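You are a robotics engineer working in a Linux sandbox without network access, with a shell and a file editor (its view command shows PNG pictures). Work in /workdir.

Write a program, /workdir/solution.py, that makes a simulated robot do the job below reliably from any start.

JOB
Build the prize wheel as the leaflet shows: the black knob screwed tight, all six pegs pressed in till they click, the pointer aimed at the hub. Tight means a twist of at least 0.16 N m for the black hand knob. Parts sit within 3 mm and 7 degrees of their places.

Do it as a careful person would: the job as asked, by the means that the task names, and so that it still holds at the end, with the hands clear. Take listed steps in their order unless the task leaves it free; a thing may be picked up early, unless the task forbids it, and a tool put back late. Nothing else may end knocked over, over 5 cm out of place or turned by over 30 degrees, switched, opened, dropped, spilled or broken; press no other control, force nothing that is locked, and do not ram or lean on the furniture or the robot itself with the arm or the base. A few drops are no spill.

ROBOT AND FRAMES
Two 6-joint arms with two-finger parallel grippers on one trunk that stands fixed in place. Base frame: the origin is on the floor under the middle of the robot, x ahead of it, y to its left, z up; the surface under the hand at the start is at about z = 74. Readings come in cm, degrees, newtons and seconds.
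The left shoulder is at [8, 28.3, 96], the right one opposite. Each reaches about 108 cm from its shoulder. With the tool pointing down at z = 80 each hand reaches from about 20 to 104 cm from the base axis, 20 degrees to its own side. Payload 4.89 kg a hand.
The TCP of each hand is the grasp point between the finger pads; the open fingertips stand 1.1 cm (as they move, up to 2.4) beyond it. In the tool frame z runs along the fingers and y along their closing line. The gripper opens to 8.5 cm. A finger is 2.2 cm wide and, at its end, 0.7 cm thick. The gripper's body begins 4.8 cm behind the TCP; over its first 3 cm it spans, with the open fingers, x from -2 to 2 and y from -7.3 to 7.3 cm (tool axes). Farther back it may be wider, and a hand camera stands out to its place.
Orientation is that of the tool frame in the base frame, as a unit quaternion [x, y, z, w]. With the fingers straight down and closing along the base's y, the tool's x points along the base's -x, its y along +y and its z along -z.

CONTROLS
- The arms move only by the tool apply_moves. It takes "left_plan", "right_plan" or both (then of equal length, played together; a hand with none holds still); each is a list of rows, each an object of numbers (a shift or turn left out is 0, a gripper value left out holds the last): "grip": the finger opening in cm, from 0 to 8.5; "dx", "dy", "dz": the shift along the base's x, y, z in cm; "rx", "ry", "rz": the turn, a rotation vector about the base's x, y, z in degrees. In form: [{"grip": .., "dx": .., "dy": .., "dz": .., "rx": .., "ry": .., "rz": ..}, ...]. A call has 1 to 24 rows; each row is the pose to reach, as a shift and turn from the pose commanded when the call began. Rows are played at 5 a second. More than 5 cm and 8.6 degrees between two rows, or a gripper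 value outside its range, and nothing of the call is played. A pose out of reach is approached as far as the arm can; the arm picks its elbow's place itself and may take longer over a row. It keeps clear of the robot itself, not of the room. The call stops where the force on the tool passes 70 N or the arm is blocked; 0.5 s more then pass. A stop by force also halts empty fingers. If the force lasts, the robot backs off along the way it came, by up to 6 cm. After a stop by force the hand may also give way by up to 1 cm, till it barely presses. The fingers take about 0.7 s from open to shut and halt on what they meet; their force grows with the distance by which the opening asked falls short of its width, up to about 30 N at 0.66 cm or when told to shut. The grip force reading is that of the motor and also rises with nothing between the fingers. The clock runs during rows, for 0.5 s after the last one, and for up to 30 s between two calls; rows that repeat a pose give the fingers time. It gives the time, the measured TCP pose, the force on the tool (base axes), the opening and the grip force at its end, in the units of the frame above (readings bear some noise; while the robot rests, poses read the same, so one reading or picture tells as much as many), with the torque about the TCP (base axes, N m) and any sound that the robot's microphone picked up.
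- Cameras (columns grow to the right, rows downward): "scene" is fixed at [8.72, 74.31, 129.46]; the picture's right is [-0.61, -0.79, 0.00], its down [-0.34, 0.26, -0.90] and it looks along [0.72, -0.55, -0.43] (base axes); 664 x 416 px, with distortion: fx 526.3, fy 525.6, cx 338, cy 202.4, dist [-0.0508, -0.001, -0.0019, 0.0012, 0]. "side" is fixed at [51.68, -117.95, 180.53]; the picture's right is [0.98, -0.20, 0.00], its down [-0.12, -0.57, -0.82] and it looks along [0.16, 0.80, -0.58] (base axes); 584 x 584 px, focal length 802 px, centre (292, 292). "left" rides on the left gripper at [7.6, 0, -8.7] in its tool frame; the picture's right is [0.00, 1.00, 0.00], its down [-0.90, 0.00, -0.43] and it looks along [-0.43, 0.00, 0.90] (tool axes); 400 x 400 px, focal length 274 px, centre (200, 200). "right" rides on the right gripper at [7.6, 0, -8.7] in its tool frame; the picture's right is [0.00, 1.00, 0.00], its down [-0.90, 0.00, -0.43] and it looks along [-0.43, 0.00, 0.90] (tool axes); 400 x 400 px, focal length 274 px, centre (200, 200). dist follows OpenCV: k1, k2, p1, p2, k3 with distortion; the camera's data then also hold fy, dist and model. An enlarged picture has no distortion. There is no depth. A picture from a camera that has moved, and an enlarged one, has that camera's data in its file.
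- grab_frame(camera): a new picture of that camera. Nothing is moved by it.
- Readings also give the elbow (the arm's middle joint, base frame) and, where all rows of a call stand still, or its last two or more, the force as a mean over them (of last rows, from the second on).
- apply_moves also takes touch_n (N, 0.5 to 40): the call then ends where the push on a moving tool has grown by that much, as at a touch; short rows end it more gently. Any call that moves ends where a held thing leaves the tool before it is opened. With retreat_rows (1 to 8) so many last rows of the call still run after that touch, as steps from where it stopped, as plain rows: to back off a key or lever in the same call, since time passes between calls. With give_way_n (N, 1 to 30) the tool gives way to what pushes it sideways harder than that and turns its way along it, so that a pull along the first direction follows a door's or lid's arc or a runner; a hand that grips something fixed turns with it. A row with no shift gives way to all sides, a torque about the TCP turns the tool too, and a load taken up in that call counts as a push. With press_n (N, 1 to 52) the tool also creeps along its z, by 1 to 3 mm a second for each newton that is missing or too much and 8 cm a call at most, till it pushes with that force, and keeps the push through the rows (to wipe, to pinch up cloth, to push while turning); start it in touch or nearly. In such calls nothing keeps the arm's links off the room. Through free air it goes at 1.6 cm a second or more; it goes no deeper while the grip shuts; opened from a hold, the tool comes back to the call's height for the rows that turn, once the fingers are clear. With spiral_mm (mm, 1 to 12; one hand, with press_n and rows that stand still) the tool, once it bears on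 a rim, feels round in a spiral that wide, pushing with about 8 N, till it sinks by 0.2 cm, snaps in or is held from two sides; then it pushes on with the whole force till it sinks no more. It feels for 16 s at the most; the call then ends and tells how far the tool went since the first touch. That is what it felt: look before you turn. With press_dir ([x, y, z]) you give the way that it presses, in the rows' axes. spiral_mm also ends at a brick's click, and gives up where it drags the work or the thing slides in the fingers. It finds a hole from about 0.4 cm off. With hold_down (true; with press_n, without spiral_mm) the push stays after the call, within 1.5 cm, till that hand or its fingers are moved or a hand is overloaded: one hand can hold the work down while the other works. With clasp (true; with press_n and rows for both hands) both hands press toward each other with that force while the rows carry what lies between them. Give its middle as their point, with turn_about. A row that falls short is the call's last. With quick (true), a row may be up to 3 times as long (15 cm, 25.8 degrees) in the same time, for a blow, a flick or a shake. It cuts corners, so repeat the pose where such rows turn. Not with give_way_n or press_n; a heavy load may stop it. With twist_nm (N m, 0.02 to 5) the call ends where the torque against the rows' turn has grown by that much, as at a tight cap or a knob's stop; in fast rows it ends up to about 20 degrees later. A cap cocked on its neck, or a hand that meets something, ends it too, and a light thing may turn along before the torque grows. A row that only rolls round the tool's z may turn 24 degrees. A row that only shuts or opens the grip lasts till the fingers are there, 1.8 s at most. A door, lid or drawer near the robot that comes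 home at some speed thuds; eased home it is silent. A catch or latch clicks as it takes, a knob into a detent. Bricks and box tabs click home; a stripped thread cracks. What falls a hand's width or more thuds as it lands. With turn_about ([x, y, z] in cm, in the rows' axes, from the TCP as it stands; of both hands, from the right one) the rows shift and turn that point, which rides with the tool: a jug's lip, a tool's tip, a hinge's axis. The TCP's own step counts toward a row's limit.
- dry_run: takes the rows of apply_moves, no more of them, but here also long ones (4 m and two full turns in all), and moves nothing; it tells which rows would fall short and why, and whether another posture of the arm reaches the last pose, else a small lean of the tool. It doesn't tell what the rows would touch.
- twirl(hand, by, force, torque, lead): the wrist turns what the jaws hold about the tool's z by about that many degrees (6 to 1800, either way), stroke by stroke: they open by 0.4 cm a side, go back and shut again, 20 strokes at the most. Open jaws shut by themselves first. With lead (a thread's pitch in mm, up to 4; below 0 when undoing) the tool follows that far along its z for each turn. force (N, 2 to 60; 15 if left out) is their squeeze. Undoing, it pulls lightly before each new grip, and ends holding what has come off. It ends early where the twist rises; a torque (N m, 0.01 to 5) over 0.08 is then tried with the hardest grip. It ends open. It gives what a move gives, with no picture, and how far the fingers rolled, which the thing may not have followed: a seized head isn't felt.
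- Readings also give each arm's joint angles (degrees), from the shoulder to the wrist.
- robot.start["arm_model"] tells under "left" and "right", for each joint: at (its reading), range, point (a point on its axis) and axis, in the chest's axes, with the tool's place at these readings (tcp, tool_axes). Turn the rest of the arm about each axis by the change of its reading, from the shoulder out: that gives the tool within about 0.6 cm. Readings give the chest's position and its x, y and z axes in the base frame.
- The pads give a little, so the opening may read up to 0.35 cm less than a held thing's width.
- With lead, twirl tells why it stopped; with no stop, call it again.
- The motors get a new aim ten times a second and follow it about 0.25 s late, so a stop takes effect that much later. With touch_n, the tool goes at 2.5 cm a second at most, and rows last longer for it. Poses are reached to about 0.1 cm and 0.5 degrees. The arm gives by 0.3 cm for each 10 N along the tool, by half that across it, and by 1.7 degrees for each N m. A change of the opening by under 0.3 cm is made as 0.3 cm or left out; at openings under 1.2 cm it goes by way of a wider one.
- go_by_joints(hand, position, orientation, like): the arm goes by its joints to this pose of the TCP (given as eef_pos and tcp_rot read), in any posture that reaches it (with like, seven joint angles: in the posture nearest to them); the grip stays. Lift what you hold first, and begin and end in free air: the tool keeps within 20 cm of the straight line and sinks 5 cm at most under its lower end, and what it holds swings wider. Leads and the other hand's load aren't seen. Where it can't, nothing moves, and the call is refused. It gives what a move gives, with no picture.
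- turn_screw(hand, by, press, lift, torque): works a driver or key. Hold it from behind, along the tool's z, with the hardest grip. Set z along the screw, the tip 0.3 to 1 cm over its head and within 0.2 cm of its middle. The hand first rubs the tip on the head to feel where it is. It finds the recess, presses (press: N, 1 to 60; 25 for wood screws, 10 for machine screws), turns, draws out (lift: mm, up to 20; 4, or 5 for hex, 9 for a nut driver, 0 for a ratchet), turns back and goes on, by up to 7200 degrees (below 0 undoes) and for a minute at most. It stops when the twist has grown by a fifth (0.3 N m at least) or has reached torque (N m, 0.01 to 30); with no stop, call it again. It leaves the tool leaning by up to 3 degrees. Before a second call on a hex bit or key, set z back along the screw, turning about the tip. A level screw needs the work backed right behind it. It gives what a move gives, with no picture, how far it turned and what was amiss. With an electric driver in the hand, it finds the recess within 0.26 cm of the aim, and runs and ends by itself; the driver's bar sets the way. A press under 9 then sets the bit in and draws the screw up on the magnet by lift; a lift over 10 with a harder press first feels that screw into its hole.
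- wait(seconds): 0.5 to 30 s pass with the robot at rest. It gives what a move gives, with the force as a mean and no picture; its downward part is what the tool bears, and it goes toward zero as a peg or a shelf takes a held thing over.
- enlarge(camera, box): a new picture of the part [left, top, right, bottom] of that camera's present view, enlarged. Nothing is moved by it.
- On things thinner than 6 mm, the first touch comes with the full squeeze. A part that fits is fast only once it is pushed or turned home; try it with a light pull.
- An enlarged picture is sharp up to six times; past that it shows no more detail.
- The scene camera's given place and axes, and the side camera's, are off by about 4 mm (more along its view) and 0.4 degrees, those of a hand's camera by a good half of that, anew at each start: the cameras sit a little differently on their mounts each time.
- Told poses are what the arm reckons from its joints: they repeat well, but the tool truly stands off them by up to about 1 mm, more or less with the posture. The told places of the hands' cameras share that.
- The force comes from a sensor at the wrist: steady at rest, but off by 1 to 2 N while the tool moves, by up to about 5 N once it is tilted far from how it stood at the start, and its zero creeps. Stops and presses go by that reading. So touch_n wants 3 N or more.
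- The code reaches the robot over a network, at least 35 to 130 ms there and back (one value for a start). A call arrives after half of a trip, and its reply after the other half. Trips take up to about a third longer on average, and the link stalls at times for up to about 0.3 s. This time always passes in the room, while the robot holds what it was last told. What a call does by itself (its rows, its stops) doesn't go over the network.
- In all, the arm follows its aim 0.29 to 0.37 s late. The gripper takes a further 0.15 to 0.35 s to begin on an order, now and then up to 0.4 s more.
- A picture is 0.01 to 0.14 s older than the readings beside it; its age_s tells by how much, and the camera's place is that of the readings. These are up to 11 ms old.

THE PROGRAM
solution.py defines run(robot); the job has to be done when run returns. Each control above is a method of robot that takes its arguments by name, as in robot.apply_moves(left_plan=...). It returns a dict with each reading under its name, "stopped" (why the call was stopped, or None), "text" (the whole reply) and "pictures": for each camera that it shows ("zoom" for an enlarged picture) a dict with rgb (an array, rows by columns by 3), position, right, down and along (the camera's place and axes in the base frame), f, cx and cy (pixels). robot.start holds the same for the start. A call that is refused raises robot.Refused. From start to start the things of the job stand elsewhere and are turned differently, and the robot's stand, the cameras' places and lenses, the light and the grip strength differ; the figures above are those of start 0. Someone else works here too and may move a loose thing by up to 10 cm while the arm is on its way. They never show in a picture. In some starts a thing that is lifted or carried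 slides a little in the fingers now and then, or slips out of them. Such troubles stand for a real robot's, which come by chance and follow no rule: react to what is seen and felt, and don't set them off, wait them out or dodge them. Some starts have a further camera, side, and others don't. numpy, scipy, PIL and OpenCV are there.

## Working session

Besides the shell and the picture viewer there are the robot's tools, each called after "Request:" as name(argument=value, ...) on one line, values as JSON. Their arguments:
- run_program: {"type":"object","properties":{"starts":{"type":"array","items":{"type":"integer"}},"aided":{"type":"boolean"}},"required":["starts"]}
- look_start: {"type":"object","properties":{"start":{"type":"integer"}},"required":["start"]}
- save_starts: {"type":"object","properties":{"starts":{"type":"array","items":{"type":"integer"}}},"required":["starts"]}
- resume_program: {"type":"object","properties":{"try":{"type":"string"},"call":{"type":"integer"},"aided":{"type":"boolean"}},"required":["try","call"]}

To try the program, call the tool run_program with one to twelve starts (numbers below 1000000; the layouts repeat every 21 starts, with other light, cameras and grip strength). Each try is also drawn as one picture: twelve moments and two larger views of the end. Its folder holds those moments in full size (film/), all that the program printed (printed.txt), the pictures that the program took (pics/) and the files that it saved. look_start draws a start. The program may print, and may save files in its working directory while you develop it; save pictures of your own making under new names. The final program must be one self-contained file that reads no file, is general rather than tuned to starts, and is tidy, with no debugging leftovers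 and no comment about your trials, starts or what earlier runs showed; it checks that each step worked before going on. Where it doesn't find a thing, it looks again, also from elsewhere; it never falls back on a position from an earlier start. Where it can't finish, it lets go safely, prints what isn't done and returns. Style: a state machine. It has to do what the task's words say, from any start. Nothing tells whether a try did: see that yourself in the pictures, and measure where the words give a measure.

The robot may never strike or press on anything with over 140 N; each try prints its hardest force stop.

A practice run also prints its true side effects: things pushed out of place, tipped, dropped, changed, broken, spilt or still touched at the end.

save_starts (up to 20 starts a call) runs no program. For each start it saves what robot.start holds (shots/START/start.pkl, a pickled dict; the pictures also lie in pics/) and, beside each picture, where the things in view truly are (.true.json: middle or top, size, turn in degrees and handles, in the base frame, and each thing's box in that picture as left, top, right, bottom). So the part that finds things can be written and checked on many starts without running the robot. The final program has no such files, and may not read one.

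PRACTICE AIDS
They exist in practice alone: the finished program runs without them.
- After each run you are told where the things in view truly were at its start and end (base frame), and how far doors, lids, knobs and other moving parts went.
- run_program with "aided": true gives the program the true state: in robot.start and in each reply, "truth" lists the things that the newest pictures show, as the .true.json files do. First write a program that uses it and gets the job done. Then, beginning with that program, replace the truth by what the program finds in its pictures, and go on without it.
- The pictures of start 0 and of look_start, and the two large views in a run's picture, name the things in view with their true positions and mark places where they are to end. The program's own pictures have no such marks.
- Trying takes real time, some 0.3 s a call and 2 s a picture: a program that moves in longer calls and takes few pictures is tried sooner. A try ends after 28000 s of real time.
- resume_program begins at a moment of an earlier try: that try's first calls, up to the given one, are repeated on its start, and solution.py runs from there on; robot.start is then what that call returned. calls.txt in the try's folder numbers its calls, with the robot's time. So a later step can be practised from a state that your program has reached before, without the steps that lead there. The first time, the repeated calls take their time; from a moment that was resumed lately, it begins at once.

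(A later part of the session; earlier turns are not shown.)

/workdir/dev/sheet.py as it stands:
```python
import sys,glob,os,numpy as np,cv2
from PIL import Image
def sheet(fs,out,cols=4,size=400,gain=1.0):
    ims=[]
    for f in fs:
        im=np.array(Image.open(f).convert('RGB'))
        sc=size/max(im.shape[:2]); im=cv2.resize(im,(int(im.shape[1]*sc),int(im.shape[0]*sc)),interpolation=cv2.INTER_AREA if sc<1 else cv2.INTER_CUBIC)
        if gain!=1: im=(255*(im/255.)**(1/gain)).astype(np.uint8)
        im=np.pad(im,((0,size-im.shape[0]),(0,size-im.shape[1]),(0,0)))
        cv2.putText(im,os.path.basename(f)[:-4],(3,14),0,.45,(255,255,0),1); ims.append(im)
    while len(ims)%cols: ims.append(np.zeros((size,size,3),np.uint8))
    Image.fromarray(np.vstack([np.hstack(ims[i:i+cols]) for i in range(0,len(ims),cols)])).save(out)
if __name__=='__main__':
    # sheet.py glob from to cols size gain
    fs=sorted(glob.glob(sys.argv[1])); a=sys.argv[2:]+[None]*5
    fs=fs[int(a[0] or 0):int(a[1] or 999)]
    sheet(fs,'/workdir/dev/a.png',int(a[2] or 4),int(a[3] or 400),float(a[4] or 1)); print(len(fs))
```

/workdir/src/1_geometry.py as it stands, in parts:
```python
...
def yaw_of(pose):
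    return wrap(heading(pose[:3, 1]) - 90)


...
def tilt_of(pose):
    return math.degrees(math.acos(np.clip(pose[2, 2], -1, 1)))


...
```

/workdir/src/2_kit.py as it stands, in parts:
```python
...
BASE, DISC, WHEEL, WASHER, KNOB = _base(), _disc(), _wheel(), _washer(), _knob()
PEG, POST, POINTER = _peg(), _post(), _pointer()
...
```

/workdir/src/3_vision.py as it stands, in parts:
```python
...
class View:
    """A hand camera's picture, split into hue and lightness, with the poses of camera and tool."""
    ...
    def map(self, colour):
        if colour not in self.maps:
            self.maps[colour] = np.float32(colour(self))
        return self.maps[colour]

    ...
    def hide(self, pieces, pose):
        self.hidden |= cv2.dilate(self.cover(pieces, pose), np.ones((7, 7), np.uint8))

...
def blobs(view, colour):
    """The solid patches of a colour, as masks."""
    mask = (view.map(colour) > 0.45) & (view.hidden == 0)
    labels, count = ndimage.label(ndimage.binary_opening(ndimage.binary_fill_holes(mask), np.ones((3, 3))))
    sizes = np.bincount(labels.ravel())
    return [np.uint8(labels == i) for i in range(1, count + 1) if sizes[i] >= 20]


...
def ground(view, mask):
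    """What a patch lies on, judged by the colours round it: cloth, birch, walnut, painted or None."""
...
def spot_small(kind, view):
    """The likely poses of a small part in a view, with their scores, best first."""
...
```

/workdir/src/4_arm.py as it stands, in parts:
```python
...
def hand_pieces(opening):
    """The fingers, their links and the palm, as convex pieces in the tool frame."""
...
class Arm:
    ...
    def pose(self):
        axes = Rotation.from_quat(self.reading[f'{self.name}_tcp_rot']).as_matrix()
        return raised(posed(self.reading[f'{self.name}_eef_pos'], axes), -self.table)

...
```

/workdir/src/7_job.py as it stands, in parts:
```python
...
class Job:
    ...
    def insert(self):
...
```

View /workdir/runs/010_start7/film.png

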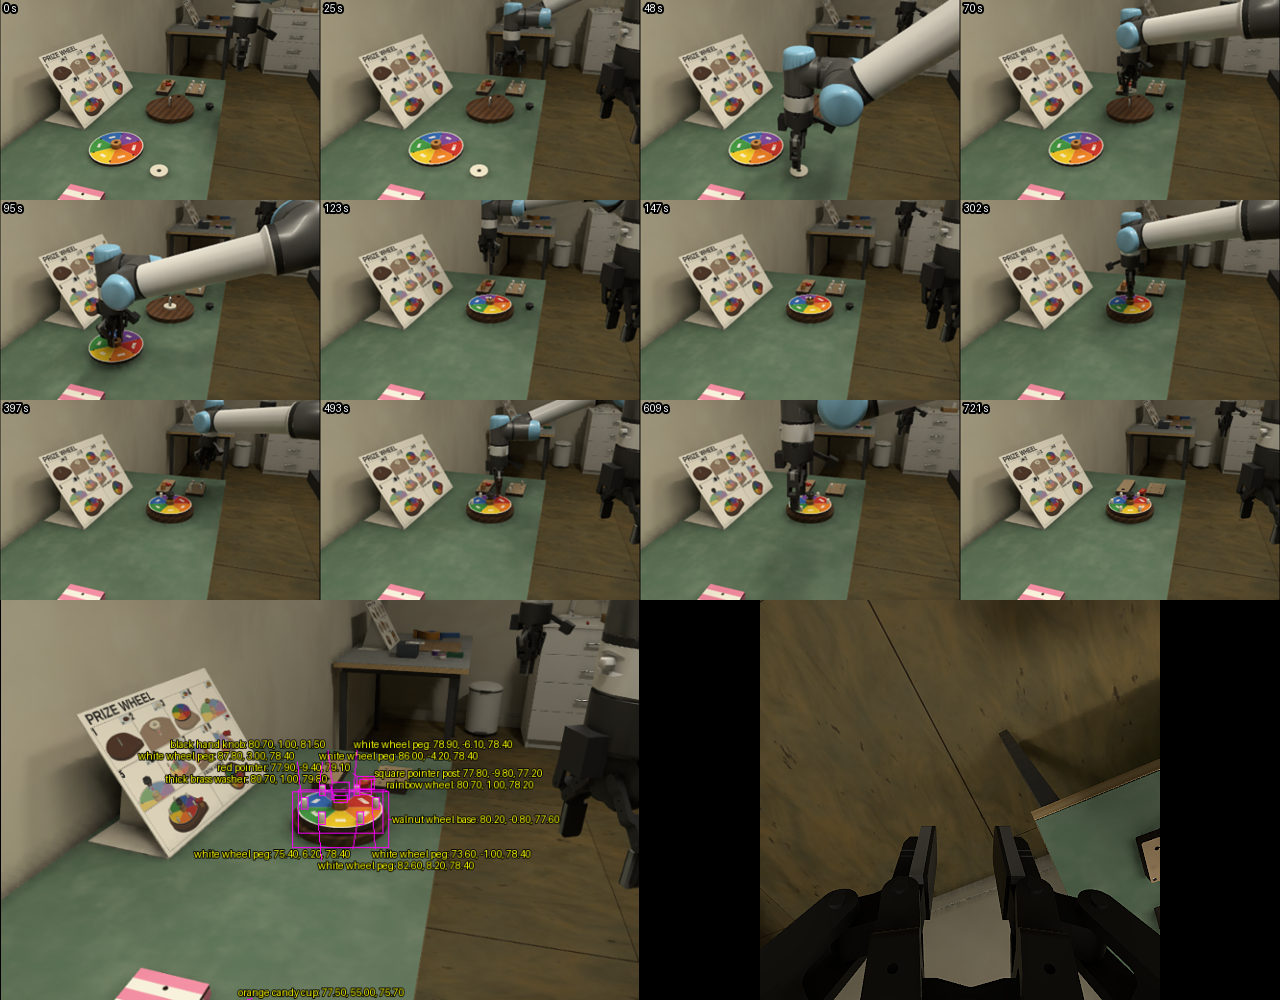

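```bash
cd /workdir; f=runs/010_start7/printed.txt; n=$(grep -n "#175" $f | head -1 | cut -d: -f1); sed -n "$n,\$p" $f | cut -c1-170 | grep -E "^(==|GAP|find|aim|pick|insert)|press_n|touch_n': 6|white|dark|beech" | grep -v "== choose\|== check\|== pick\|== recover"| head -150
cat > dev/load.py <<'E'
import pickle, glob, sys
exec(''.join(open(f).read() for f in sorted(glob.glob('/workdir/src/[1-9]_*.py'))))
np.set_printoptions(precision=2,suppress=True,linewidth=200)
KINDS={k.name:k for k in (BASE,DISC,WHEEL,WASHER,KNOB,PEG,POST,POINTER)}
def load(run,n):
    raw,opening,name,hold=pickle.load(open(glob.glob('/workdir/runs/%03d_*/v%04d.pkl'%(run,n))[0],'rb'))
    v=View(*raw); v.hide(hand_pieces(opening),v.tool); v.rgb=raw[0]['rgb']; v.load=KINDS.get(name); v.hold=hold; v.n=n
    return v
def show(ims,cols=4,size=400):
    out=[]
    for im in ims:
        if im.ndim==2: im=np.dstack([np.uint8(np.clip(im,0,1)*255)]*3)
        out.append(cv2.resize(im,(size,size),interpolation=cv2.INTER_CUBIC))
    while len(out)%cols: out.append(np.zeros_like(out[0]))
    cv2.imwrite('/workdir/dev/a.png',np.vstack([np.hstack(out[i:i+cols]) for i in range(0,len(out),cols)])[...,::-1])
def pic(v): return np.uint8(255*(v.rgb/255.)**.75)
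def P(pose): return '[%.2f %.2f %.2f y%.1f t%.1f]' % (*pose[:3, 3], yaw_of(pose), tilt_of(pose))
E
cat > dev/t10.py <<'E'
exec(open('/workdir/dev/load.py').read())
ims=[]
for n in (148,155,126):
    v=load(10,n); ims+=[pic(v),v.map(bright),v.map(white),v.map(birch)]
    print([(P(p),s) for p,s in spot_small(PEG,v)],[ground(v,m) for m in blobs(v,bright)])
show(ims)
E
python3 dev/t10.py
```

```text
   #176 t428 r {'touch_n': 6} [87.61 2.99 7.02 y31.1 l4.9] F[0.5 0.2 1.2] T[0.0, -0.03, 0.05] o1.28 STOP stopped in row 7 (right hand): the force on the tool changed by a
GAP 0.35972387240829606
   #177 t431 r {'press_n': 10} [87.59 3.01 6.87 y31.1 l5.1] F[-1.8 -1.   9.2] T[-0.01, 0.04, 0.06] o1.28  
GAP 0.21010083343477293
   #178 t433 r {'press_n': 15} [87.62 3.00 6.40 y31.1 l5.1] F[-3.9  0.  14.5] T[-0.06, 0.16, 0.01] o1.28  ['heard: snap']
GAP -0.25981373968001664
== find peg  cpu 12
find: the peg is not where it was
== find peg  cpu 13
      fit v199 white q1.00 [ 0. -0. -0. -0. -0.  0.]
      fit v201 white q1.00 [ 0.01  0.   -0.   -0.   -0.    0.  ]
      fit v205 white q0.33 [-0.06  0.    0.25 -0.  ]
== aim peg  cpu 15
      fit v209 white q0.77 [-0.2   0.21  0.78 -0.  ]
      fit v210 dark q1.00 [-0.03  0.04  0.    0.   -0.    0.  ]
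== insert peg  cpu 15
   #212 t484 r {'touch_n': 6} [78.95 -6.17 7.04 y16.4 l-0.3] F[0.1 0.7 0.2] T[-0.06, 0.0, 0.02] o1.28 STOP stopped in row 7 (right hand): the force on the tool changed by
GAP 0.44001978427306687
   #213 t487 r {'press_n': 10} [79.05 -6.16 6.78 y16.4 l-0.1] F[-1.  -1.4  9.2] T[0.04, 0.05, 0.04] o1.28  
GAP 0.1799558616304271
   #214 t489 r {'press_n': 15} [79.11 -6.19 6.30 y16.4 l0.1] F[-1.9 -1.1 15.9] T[-0.02, -0.02, 0.02] o1.28  ['heard: snap']
GAP -0.30006333836885
== find peg  cpu 15
      fit v220 white q1.00 [ 0. -0. -0. -0. -0.  0.]
      fit v222 white q1.00 [ 0.01  0.   -0.    0.   -0.    0.  ]
      fit v226 white q0.28 [-0.05  0.04  0.46  0.  ]
== aim peg  cpu 16
      fit v231 white q0.61 [-0.05  0.04 -0.1  -0.  ]
      fit v232 dark q1.00 [-0.03 -0.04  0.    0.   -0.    0.  ]
== insert peg  cpu 17
   #234 t517 r {'touch_n': 6} [82.28 8.24 6.94 y32.6 l-0.2] F[-0.3  0.1  0.6] T[-0.01, -0.04, 0.03] o1.28 STOP stopped in row 7 (right hand): the force on the tool change
GAP 0.41018281472313545
   #235 t519 r {'press_n': 10} [82.36 8.21 6.73 y32.6 l-0.0] F[-1.  -0.6  9.7] T[-0.06, 0.01, 0.04] o1.28  
GAP 0.20013772778994676
   #236 t522 r {'press_n': 15} [82.37 8.18 6.24 y32.6 l0.2] F[-0.2 -1.  16. ] T[0.02, 0.03, 0.04] o1.28  ['heard: snap']
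GAP -0.2898637592918947
== find peg  cpu 17
find: no hand can take the peg where it is
== find peg  cpu 27
      fit v249 white q1.00 [ 0. -0. -0. -0. -0.  0.]
      fit v251 white q1.00 [-0.   -0.01 -0.    0.   -0.   -0.  ]
      fit v255 white q0.51 [-0.09  0.08  0.77 -0.  ]
== aim peg  cpu 27
      fit v259 white q0.43 [-0.05  0.06 -1.53 -0.  ]
      fit v260 dark q1.00 [ 0.05 -0.04  0.    0.   -0.    0.  ]
== insert peg  cpu 28
   #262 t562 r {'touch_n': 6} [73.70 -1.17 7.03 y16.8 l-0.3] F[-0.3  0.   0.8] T[0.05, -0.06, 0.07] o1.25 STOP stopped in row 7 (right hand): the force on the tool change
GAP 0.47007165611654056
   #263 t565 r {'press_n': 10} [73.68 -1.14 6.81 y16.8 l-0.3] F[-2.5 -0.9  9.9] T[-0.01, 0.07, 0.04] o1.25  
GAP 0.2500716561165417
   #264 t567 r {'press_n': 15} [73.70 -1.12 6.31 y16.8 l-0.3] F[-4.4 -1.4 16. ] T[-0.03, -0.03, 0.03] o1.25  ['heard: snap']
GAP -0.2499283438834583
== find peg  cpu 28
find: the peg is not where it was
== find peg  cpu 29
find: the peg is not where it was
== find peg  cpu 30
      fit v292 white q1.00 [-0. -0. -0. -0. -0.  0.]
      fit v294 white q1.00 [ 0.  0. -0.  0. -0.  0.]
      fit v298 white q0.43 [-0.07  0.01  0.4   0.  ]
== aim peg  cpu 31
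      fit v302 white q0.45 [-0.05 -0.07 -2.63 -0.  ]
      fit v303 dark q1.00 [ 0.   -0.03  0.    0.   -0.    0.  ]
== insert peg  cpu 32
   #305 t635 r {'touch_n': 6} [75.37 6.12 6.97 y31.7 l-0.1] F[-0.7  0.7  1.2] T[-0.09, -0.1, 0.04] o1.28 STOP stopped in row 7 (right hand): the force on the tool changed
GAP 0.37988495389651256
   #306 t638 r {'press_n': 10} [75.41 6.15 6.69 y31.7 l0.3] F[0.2 0.4 9.5] T[-0.1, -0.06, 0.04] o1.28  
GAP 0.09981976263110015
   #307 t640 r {'press_n': 15} [75.44 6.17 6.19 y31.7 l0.3] F[-0.7 -0.3 14.4] T[-0.03, -0.06, 0.03] o1.28  ['heard: snap']
GAP -0.40018023736889985
== find post  cpu 32
      fit v313 beech q0.77 [ 0.06  0.01 -0.    0.   -0.    0.89]
      fit v315 beech q0.94 [ 0.04  0.   -0.    0.   -0.    0.22]
      fit v319 beech q0.91 [-0.23  0.2   2.43  0.  ]
== aim post  cpu 32
      fit v323 beech q0.44 [-0.32  0.58 14.19  0.  ]
aim: the base is not where it was
== aim post  cpu 33
      fit v329 beech q0.43 [-0.21  0.41 12.84  0.  ]
aim: the base is not where it was
== aim post  cpu 33
      fit v335 beech q0.44 [-0.25  0.25  1.46  0.  ]
      fit v336 dark q0.99 [ 0.04  0.15  0.    0.   -0.    0.  ]
== insert post  cpu 34
   #338 t684 r {'touch_n': 6} [77.78 -9.85 5.51 y74.7 l0.4] F[-0.6  0.3  0.4] T[-0.02, -0.08, 0.05] o2.00  
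GAP -0.03990860813136421
== find pointer  cpu 34
== aim pointer  cpu 34
      fit v355 beech q0.80 [-0.02 -0.07 -0.    0.   -0.   -0.  ]
== insert pointer  cpu 35
   #357 t709 r {'touch_n': 6} [77.67 -10.34 7.03 y-105.4 l-0.1] F[-0.7  0.2  0.1] T[-0.01, -0.08, 0.06] o2.20  
GAP -0.02871759984712785
== leave pointer  cpu 35
[] [<function painted at 0x7f510e680180>]
[] [<function walnut at 0x7f510e8a3e20>, None, <function walnut at 0x7f510e8a3e20>]
[('[71.19 -18.42 1.55 y0.0 t0.0]', np.float64(0.9667023063998778)), ('[75.35 -18.50 1.55 y0.0 t0.0]', np.float64(0.6119654012493994))] [<function birch at 0x7f510e8a3ec0>, <function birch at 0x7f510e8a3ec0>, <function birch at 0x7f510e8a3ec0>]
```

View /workdir/dev/a.png

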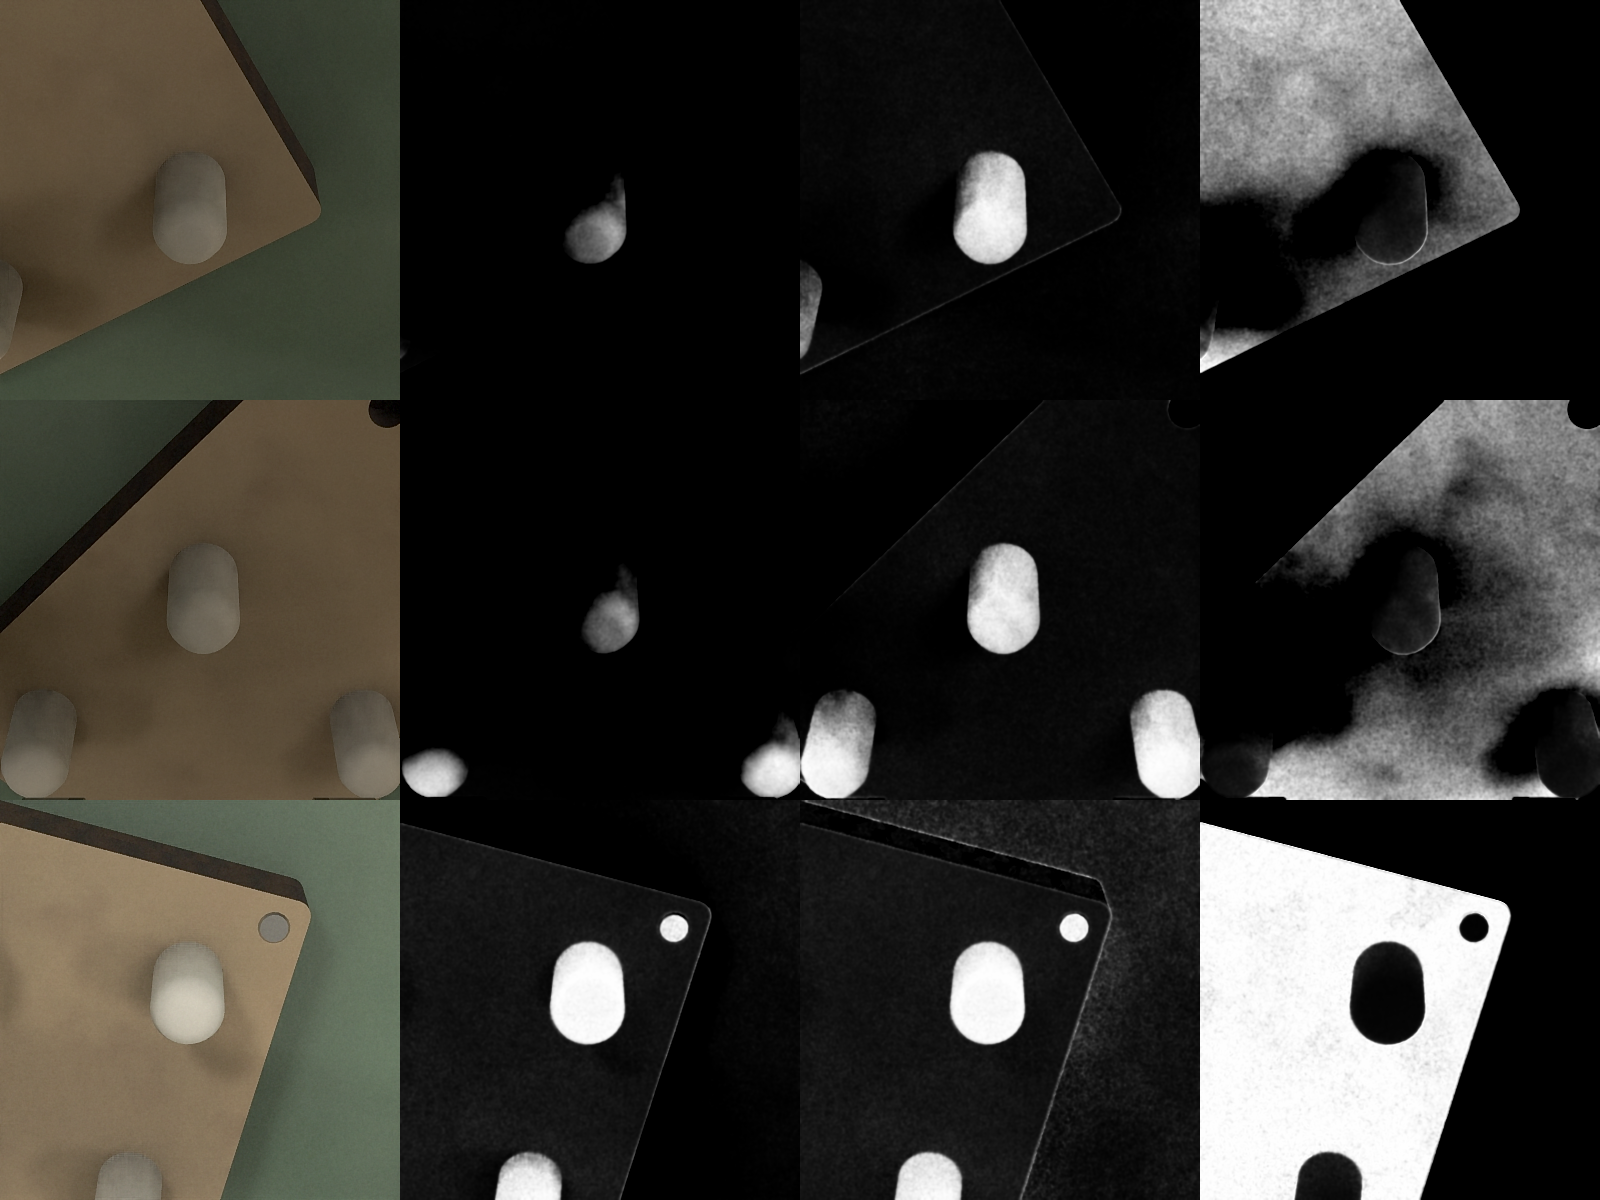

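```bash
cd /workdir; python3 - <<'E'
import sys,glob; sys.path.insert(0,'dev')
from sheet import sheet
fs=[sorted(glob.glob('runs/010_start7/f%04d*.jpg'%n))[0] for n in (132,136,173,231,302,319,323,335,322,123,135,137,336,355,354,113,114,94,84,361)]
sheet(fs,'dev/a.png',5,400)
E
```

```text
(no output)
```

View /workdir/dev/a.png

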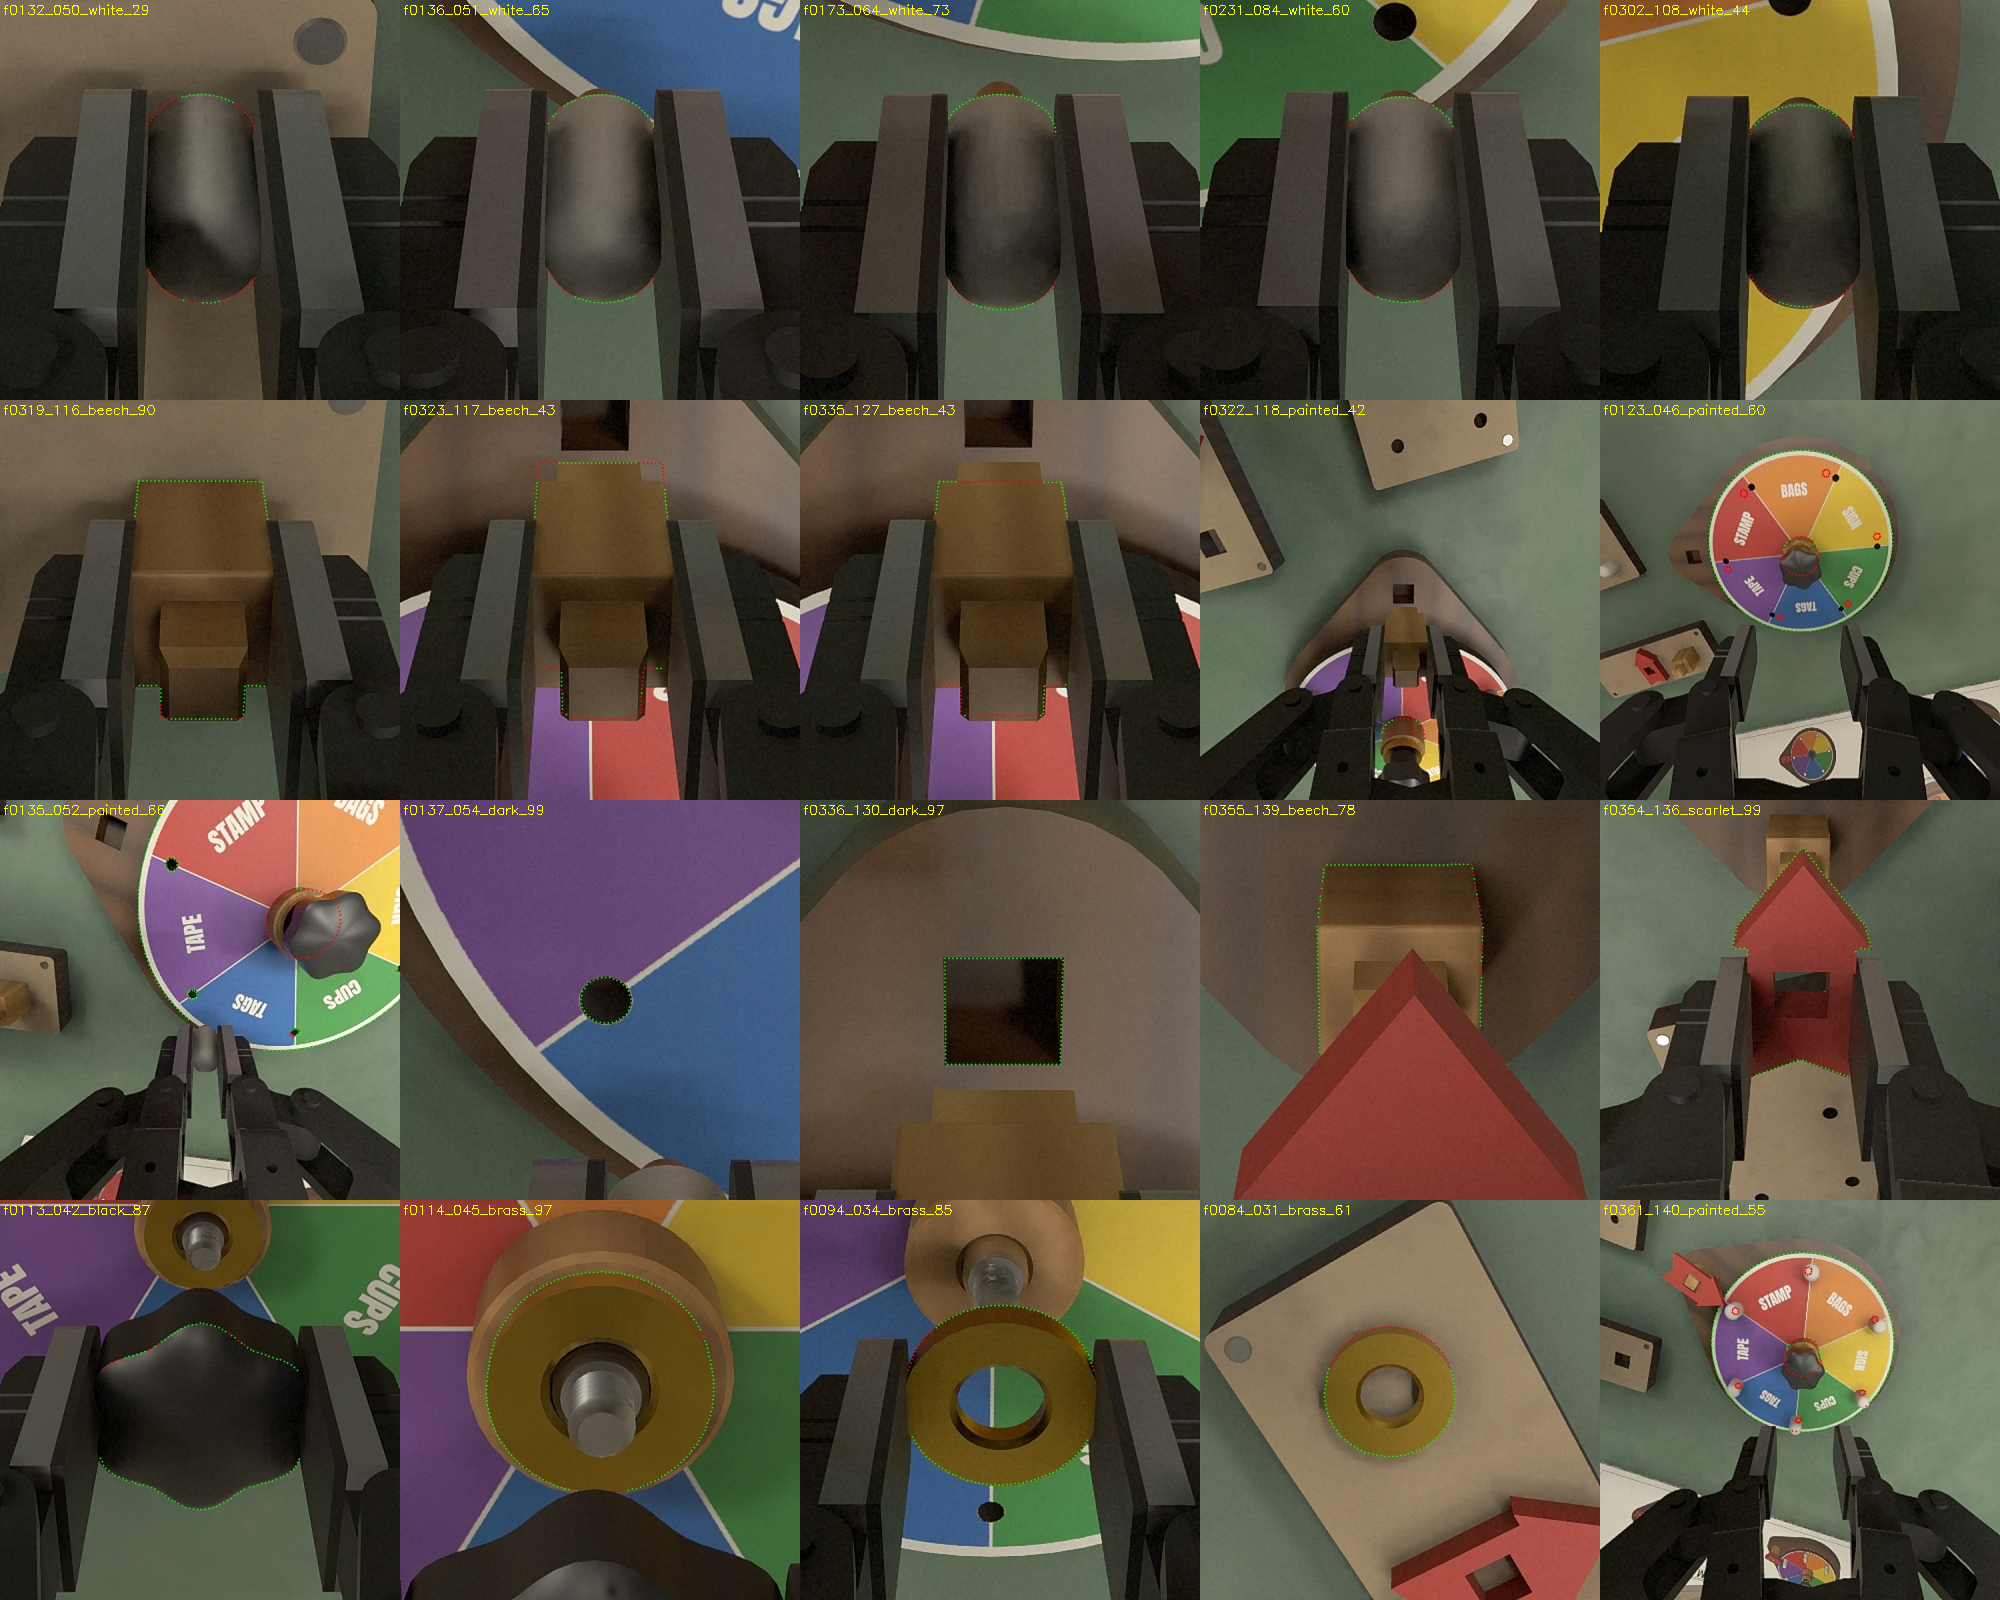

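```bash
cd /workdir; cat build.sh; cat src/1_geometry.py src/2_kit.py
```

```text
#!/bin/bash
# build.sh [final]
cd /workdir; cat src/[1-9]_*.py > solution.py
[ "$1" = final ] || cat dev/footer.py >> solution.py
python3 -c "import ast;ast.parse(open('/workdir/solution.py').read())" && wc -l solution.py
"""Builds the prize wheel: disc, wheel, washer, knob, six pegs, post and pointer, in the leaflet's order.

Parts are found with the hand cameras by fitting their outlines, carried by whichever hand
reaches both ends, and set in by touch. Lengths are in cm, angles in degrees, poses are 4 x 4
matrices in the base frame, but with heights counted from the table. A part's origin is the
middle of the face that it sits on.
"""
import enum
import functools
import itertools
import math
from dataclasses import dataclass

import cv2
import numpy as np
from numpy.linalg import inv, norm
from scipy import ndimage, signal
from scipy.optimize import least_squares
from scipy.spatial.transform import Rotation


# ---------------------------------------------------------------------------- geometry

def frame(xyz=(0, 0, 0), yaw=0.0, pitch=0.0):
    """The pose at xyz that is turned about z by yaw, then about its own y by pitch."""
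    cy, sy = math.cos(math.radians(yaw)), math.sin(math.radians(yaw))
    cp, sp = math.cos(math.radians(pitch)), math.sin(math.radians(pitch))
    return np.array([[cy * cp, -sy, cy * sp, xyz[0]],
                     [sy * cp, cy, sy * sp, xyz[1]],
                     [-sp, 0.0, cp, xyz[2]],
                     [0.0, 0.0, 0.0, 1.0]])


def posed(xyz, axes):
    pose = frame(xyz)
    pose[:3, :3] = axes
    return pose


def nudge(xyz, rotvec):
    return posed(xyz, Rotation.from_rotvec(rotvec, degrees=True).as_matrix())


def raised(pose, dz):
    return frame((0, 0, dz)) @ pose


def tool_at(xyz, yaw=0.0, lean=0.0):
    """A tool pose with a level closing line; the fingers lean from straight down toward the heading yaw."""
    return frame(xyz, yaw, 180.0 - lean)


def apply(pose, points):
    return np.asarray(points, float) @ pose[:3, :3].T + pose[:3, 3]


def wrap(angle, period=360.0):
    return (angle + period / 2) % period - period / 2


def heading(vector):
    return math.degrees(math.atan2(vector[1], vector[0]))


def direction(angle):
    return np.array([math.cos(math.radians(angle)), math.sin(math.radians(angle)), 0.0])


def yaw_of(pose):
    return wrap(heading(pose[:3, 1]) - 90)


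def lean_of(tool):
    return math.degrees(math.atan2(tool[:3, 2] @ direction(yaw_of(tool)), -tool[2, 2]))


def tilt_of(pose):
    return math.degrees(math.acos(np.clip(pose[2, 2], -1, 1)))


def apart(a, b):
    """The level distance between two poses."""
    return norm(a[:2, 3] - b[:2, 3])


def ramp(value, low, high):
    return np.clip((value - low) / (high - low), 0, 1)


def lathe(*profile, at=(0, 0), sides=48):
    """The corners of a convex turned body, given as (radius, height) pairs."""
    a = np.arange(sides) * 2 * np.pi / sides
    return np.vstack([np.c_[at[0] + r * np.cos(a), at[1] + r * np.sin(a), np.full(sides, z)] for r, z in profile])


def prism(corners, *heights):
    return np.array([(x, y, z) for z in heights for x, y in corners], float)


def block(*profile, at=(0, 0)):
    """The corners of a convex square body, given as (side, height) pairs."""
    return np.array([(at[0] + i * side / 2, at[1] + j * side / 2, z)
                     for side, z in profile for i in (-1, 1) for j in (-1, 1)], float)


def star(*heights):
    """The knob's six-lobed head as convex pieces; a hollow lies toward x."""
    rim = [direction(a)[:2] * (1.657 - 0.131 * math.cos(math.radians(6 * a))) for a in np.arange(0, 367.5, 7.5)]
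    return [prism([-0.2 * rim[i + 1], *rim[i:i + 3]], *heights) for i in range(0, 48, 2)]


# ---------------------------------------------------------------------------- the kit

def tint(view, red, blue, red_spread, blue_spread):
    """How well each pixel matches a hue, from 0 to 1. Hues are log ratios against the table's green."""
    return np.exp(-0.5 * (((view.red - red) / red_spread) ** 2 + ((view.blue - blue) / blue_spread) ** 2))


def cloth(view):
    return tint(view, 0.0, 0.0, 0.10, 0.14)


def white(view):
    return tint(view, 0.21, 0.12, 0.09, 0.11) * ramp(view.light, -0.9, -0.4)


def bright(view):
    return white(view) * ramp(view.light, -0.2, 0.2)


def black(view):
    return tint(view, 0.22, 0.17, 0.11, 0.11)


def dull_black(view):
    return ramp(view.red + view.blue, 0.1, 0.3) * ramp(-np.abs(view.red - view.blue), -0.3, -0.15) * ramp(-view.light, -0.1, 0.2)


def dark(view):
    return ramp(np.median(view.light) - view.light, 0.35, 1.1)


def walnut(view):
    return ramp(view.red, 0.15, 0.4) * ramp(-view.red, -0.95, -0.75) * ramp(view.blue, -0.55, -0.35) * ramp(-view.blue, -0.2, -0.05)


def birch(view):
    return tint(view, 0.35, -0.05, 0.07, 0.09) * ramp(view.light, -0.4, -0.1)


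def beech(view):
    return tint(view, 0.62, -0.47, 0.13, 0.2)


def brass(view):
    return ramp(-view.blue, 0.35, 0.8) * ramp(view.red, 0.1, 0.3) * ramp(-view.red, -1.1, -0.85)


def scarlet(view):
    return ramp(view.red, 0.6, 1.1) * ramp(-np.abs(view.blue), -0.6, -0.35)


def painted(view):
    """The wheel's face with its white rim, against the table, the base or its own dark side."""
    return np.maximum(bright(view), ramp(np.hypot(view.red - 0.3, view.blue), 0.45, 0.7) * ramp(view.light, -0.5, -0.1))


SECTOR_HUES = ((0.64, 0.91), (-0.42, 0.70), (-0.54, -0.49), (0.35, -1.10), (0.76, -0.82), (1.37, 0.03))

PEG_TRAY, PARTS_TRAY = 1.55, 2.05
BASE_TOP, AXLE_TOP, SOCKET = 2.0, 7.2, 11.2
WHEEL_SEAT, WHEEL_FACE, HUB_TOP, KNOB_SEAT, POST_SHOULDER = 2.8, 3.8, 5.6, 6.2, 4.6
HOLE_RING = 7.4
THREAD_PITCH = 1.25         # mm


@dataclass(frozen=True, eq=False)
class Kind:
    name: str
    solid: list             # convex pieces of the whole body
    marks: list             # (pieces, colour): the outlines by which it is located
    blob: object = None     # the colour by which it is first noticed
    width: float = 0.0      # between the pads
    waist: tuple = (0, 0, 0)    # the point that the pads close on
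    tips: float = 0.0       # height of the fingertips over its origin when held
    grips: tuple = ()       # headings in its own frame at which the pads lie flat; none for a round one
    period: float = 0.0     # the least turn that brings it onto itself; 0 for a round one
    max_lean: float = 0.0
    tray: float = 0.0       # height of its tray
    stroke: float = 0.0     # the way from first touch to its seat

    @property
    def points(self):
        return np.vstack(self.solid)

    @property
    def radius(self):
        return norm(self.points[:, :2], axis=1).max()

    @property
    def top(self):
        return self.points[:, 2].max()

    @property
    def bottom(self):
        return self.points[:, 2].min()


def _base():
    rounds = ((9.98, 0.0), (6.33, 5.5), (2.72, 10.99))
    slab = [lathe((r, 0), (r, BASE_TOP), at=(x, 0)) for r, x in rounds]
    face = np.vstack([lathe((r, BASE_TOP), at=(x, 0), sides=96) for r, x in rounds])
    return Kind('base', slab + [lathe((0.6, BASE_TOP), (0.6, AXLE_TOP))], [([face], walnut)])


def _disc():
    body = [lathe((2.6, 0), (2.6, 0.8))]
    return Kind('disc', body, [(body, white)], bright, width=5.2, waist=(0, 0, 0.5), tips=0.12, max_lean=15, stroke=AXLE_TOP - BASE_TOP)


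def _wheel():
    hub = [lathe((1.667, 1.0), (1.667, 2.7), (1.567, 2.8))]
    holes = [lathe((0.3, 1.0), at=HOLE_RING * direction(a), sides=16) for a in range(0, 360, 60)]
    marks = [([lathe((8.81, 1.0), sides=96)], painted), (holes, dark), (hub, beech)]
    return Kind('wheel', [lathe((8.8, 0), (8.8, 1.0), sides=96)] + hub, marks, width=3.31, waist=(0, 0, 2.0), tips=1.2, period=360,
                max_lean=15, stroke=AXLE_TOP - WHEEL_SEAT)


def _washer():
    body = [lathe((1.4, 0), (1.4, 0.5))]
    return Kind('washer', body, [(body, brass)], brass, width=2.8, waist=(0, 0, 0.35), tips=0.07, max_lean=10, tray=PARTS_TRAY,
                stroke=AXLE_TOP - HUB_TOP)


def _knob():
    body = star(1.2, 2.38) + [lathe((1.0, 0), (1.0, 1.2)), lathe((1.5, 2.38), (0.8, 2.6))]
    return Kind('knob', body, [(star(2.38), black)], dull_black, width=3.5, waist=(0, 0, 1.8), tips=1.0, grips=tuple(range(30, 360, 60)),
                period=60, max_lean=20, stroke=AXLE_TOP - KNOB_SEAT)


def _peg():
    body = [lathe((0.655, 0), (0.655, 1.81), (0.57, 2.05), (0.37, 2.2), sides=32)]
    pin = [lathe((0.3, 0), (0.3, -0.75), (0.18, -0.9), sides=16)]
    return Kind('peg', body + pin, [(body, white)], bright, width=1.3, waist=(0, 0, 1.15), tips=0.4, max_lean=30, tray=PEG_TRAY, stroke=0.9)


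def _post():
    body = [block((2.0, 0), (2.0, 2.52)), block((1.1, 2.52), (1.1, 3.6), (0.72, 3.8))]
    tenon = [block((1.4, 0), (1.4, -1.22), (1.1, -1.4))]
    return Kind('post', body + tenon, [(body, beech)], beech, width=2.0, waist=(0, 0, 1.9), tips=1.2, grips=(0, 90, 180, 270), period=90,
                max_lean=30, tray=PARTS_TRAY, stroke=1.4)


def _pointer():
    """The tip lies toward -x."""
    head = [(-2.92, 0), (-1.11, 1.4), (-1.11, -1.4)]
    halves = [[(-1.4, 1.1 * s), (2.2, 1.1 * s), (1.71, 0), (-1.4, -1.1 * s)] for s in (1, -1)]
    body = [prism(corners, 0, 1.0) for corners in [head] + halves]
    return Kind('pointer', body, [(body, scarlet)], scarlet, width=2.2, waist=(0.45, 0, 0.55), tips=0.1, grips=(0, 180), period=360,
                max_lean=20, tray=PARTS_TRAY, stroke=1.2)


BASE, DISC, WHEEL, WASHER, KNOB = _base(), _disc(), _wheel(), _washer(), _knob()
PEG, POST, POINTER = _peg(), _post(), _pointer()
PEG_HOLE = [([lathe((0.307, 0), sides=24)], dark)]
POST_HOLE = [([block((1.425, 0))], dark)]
```

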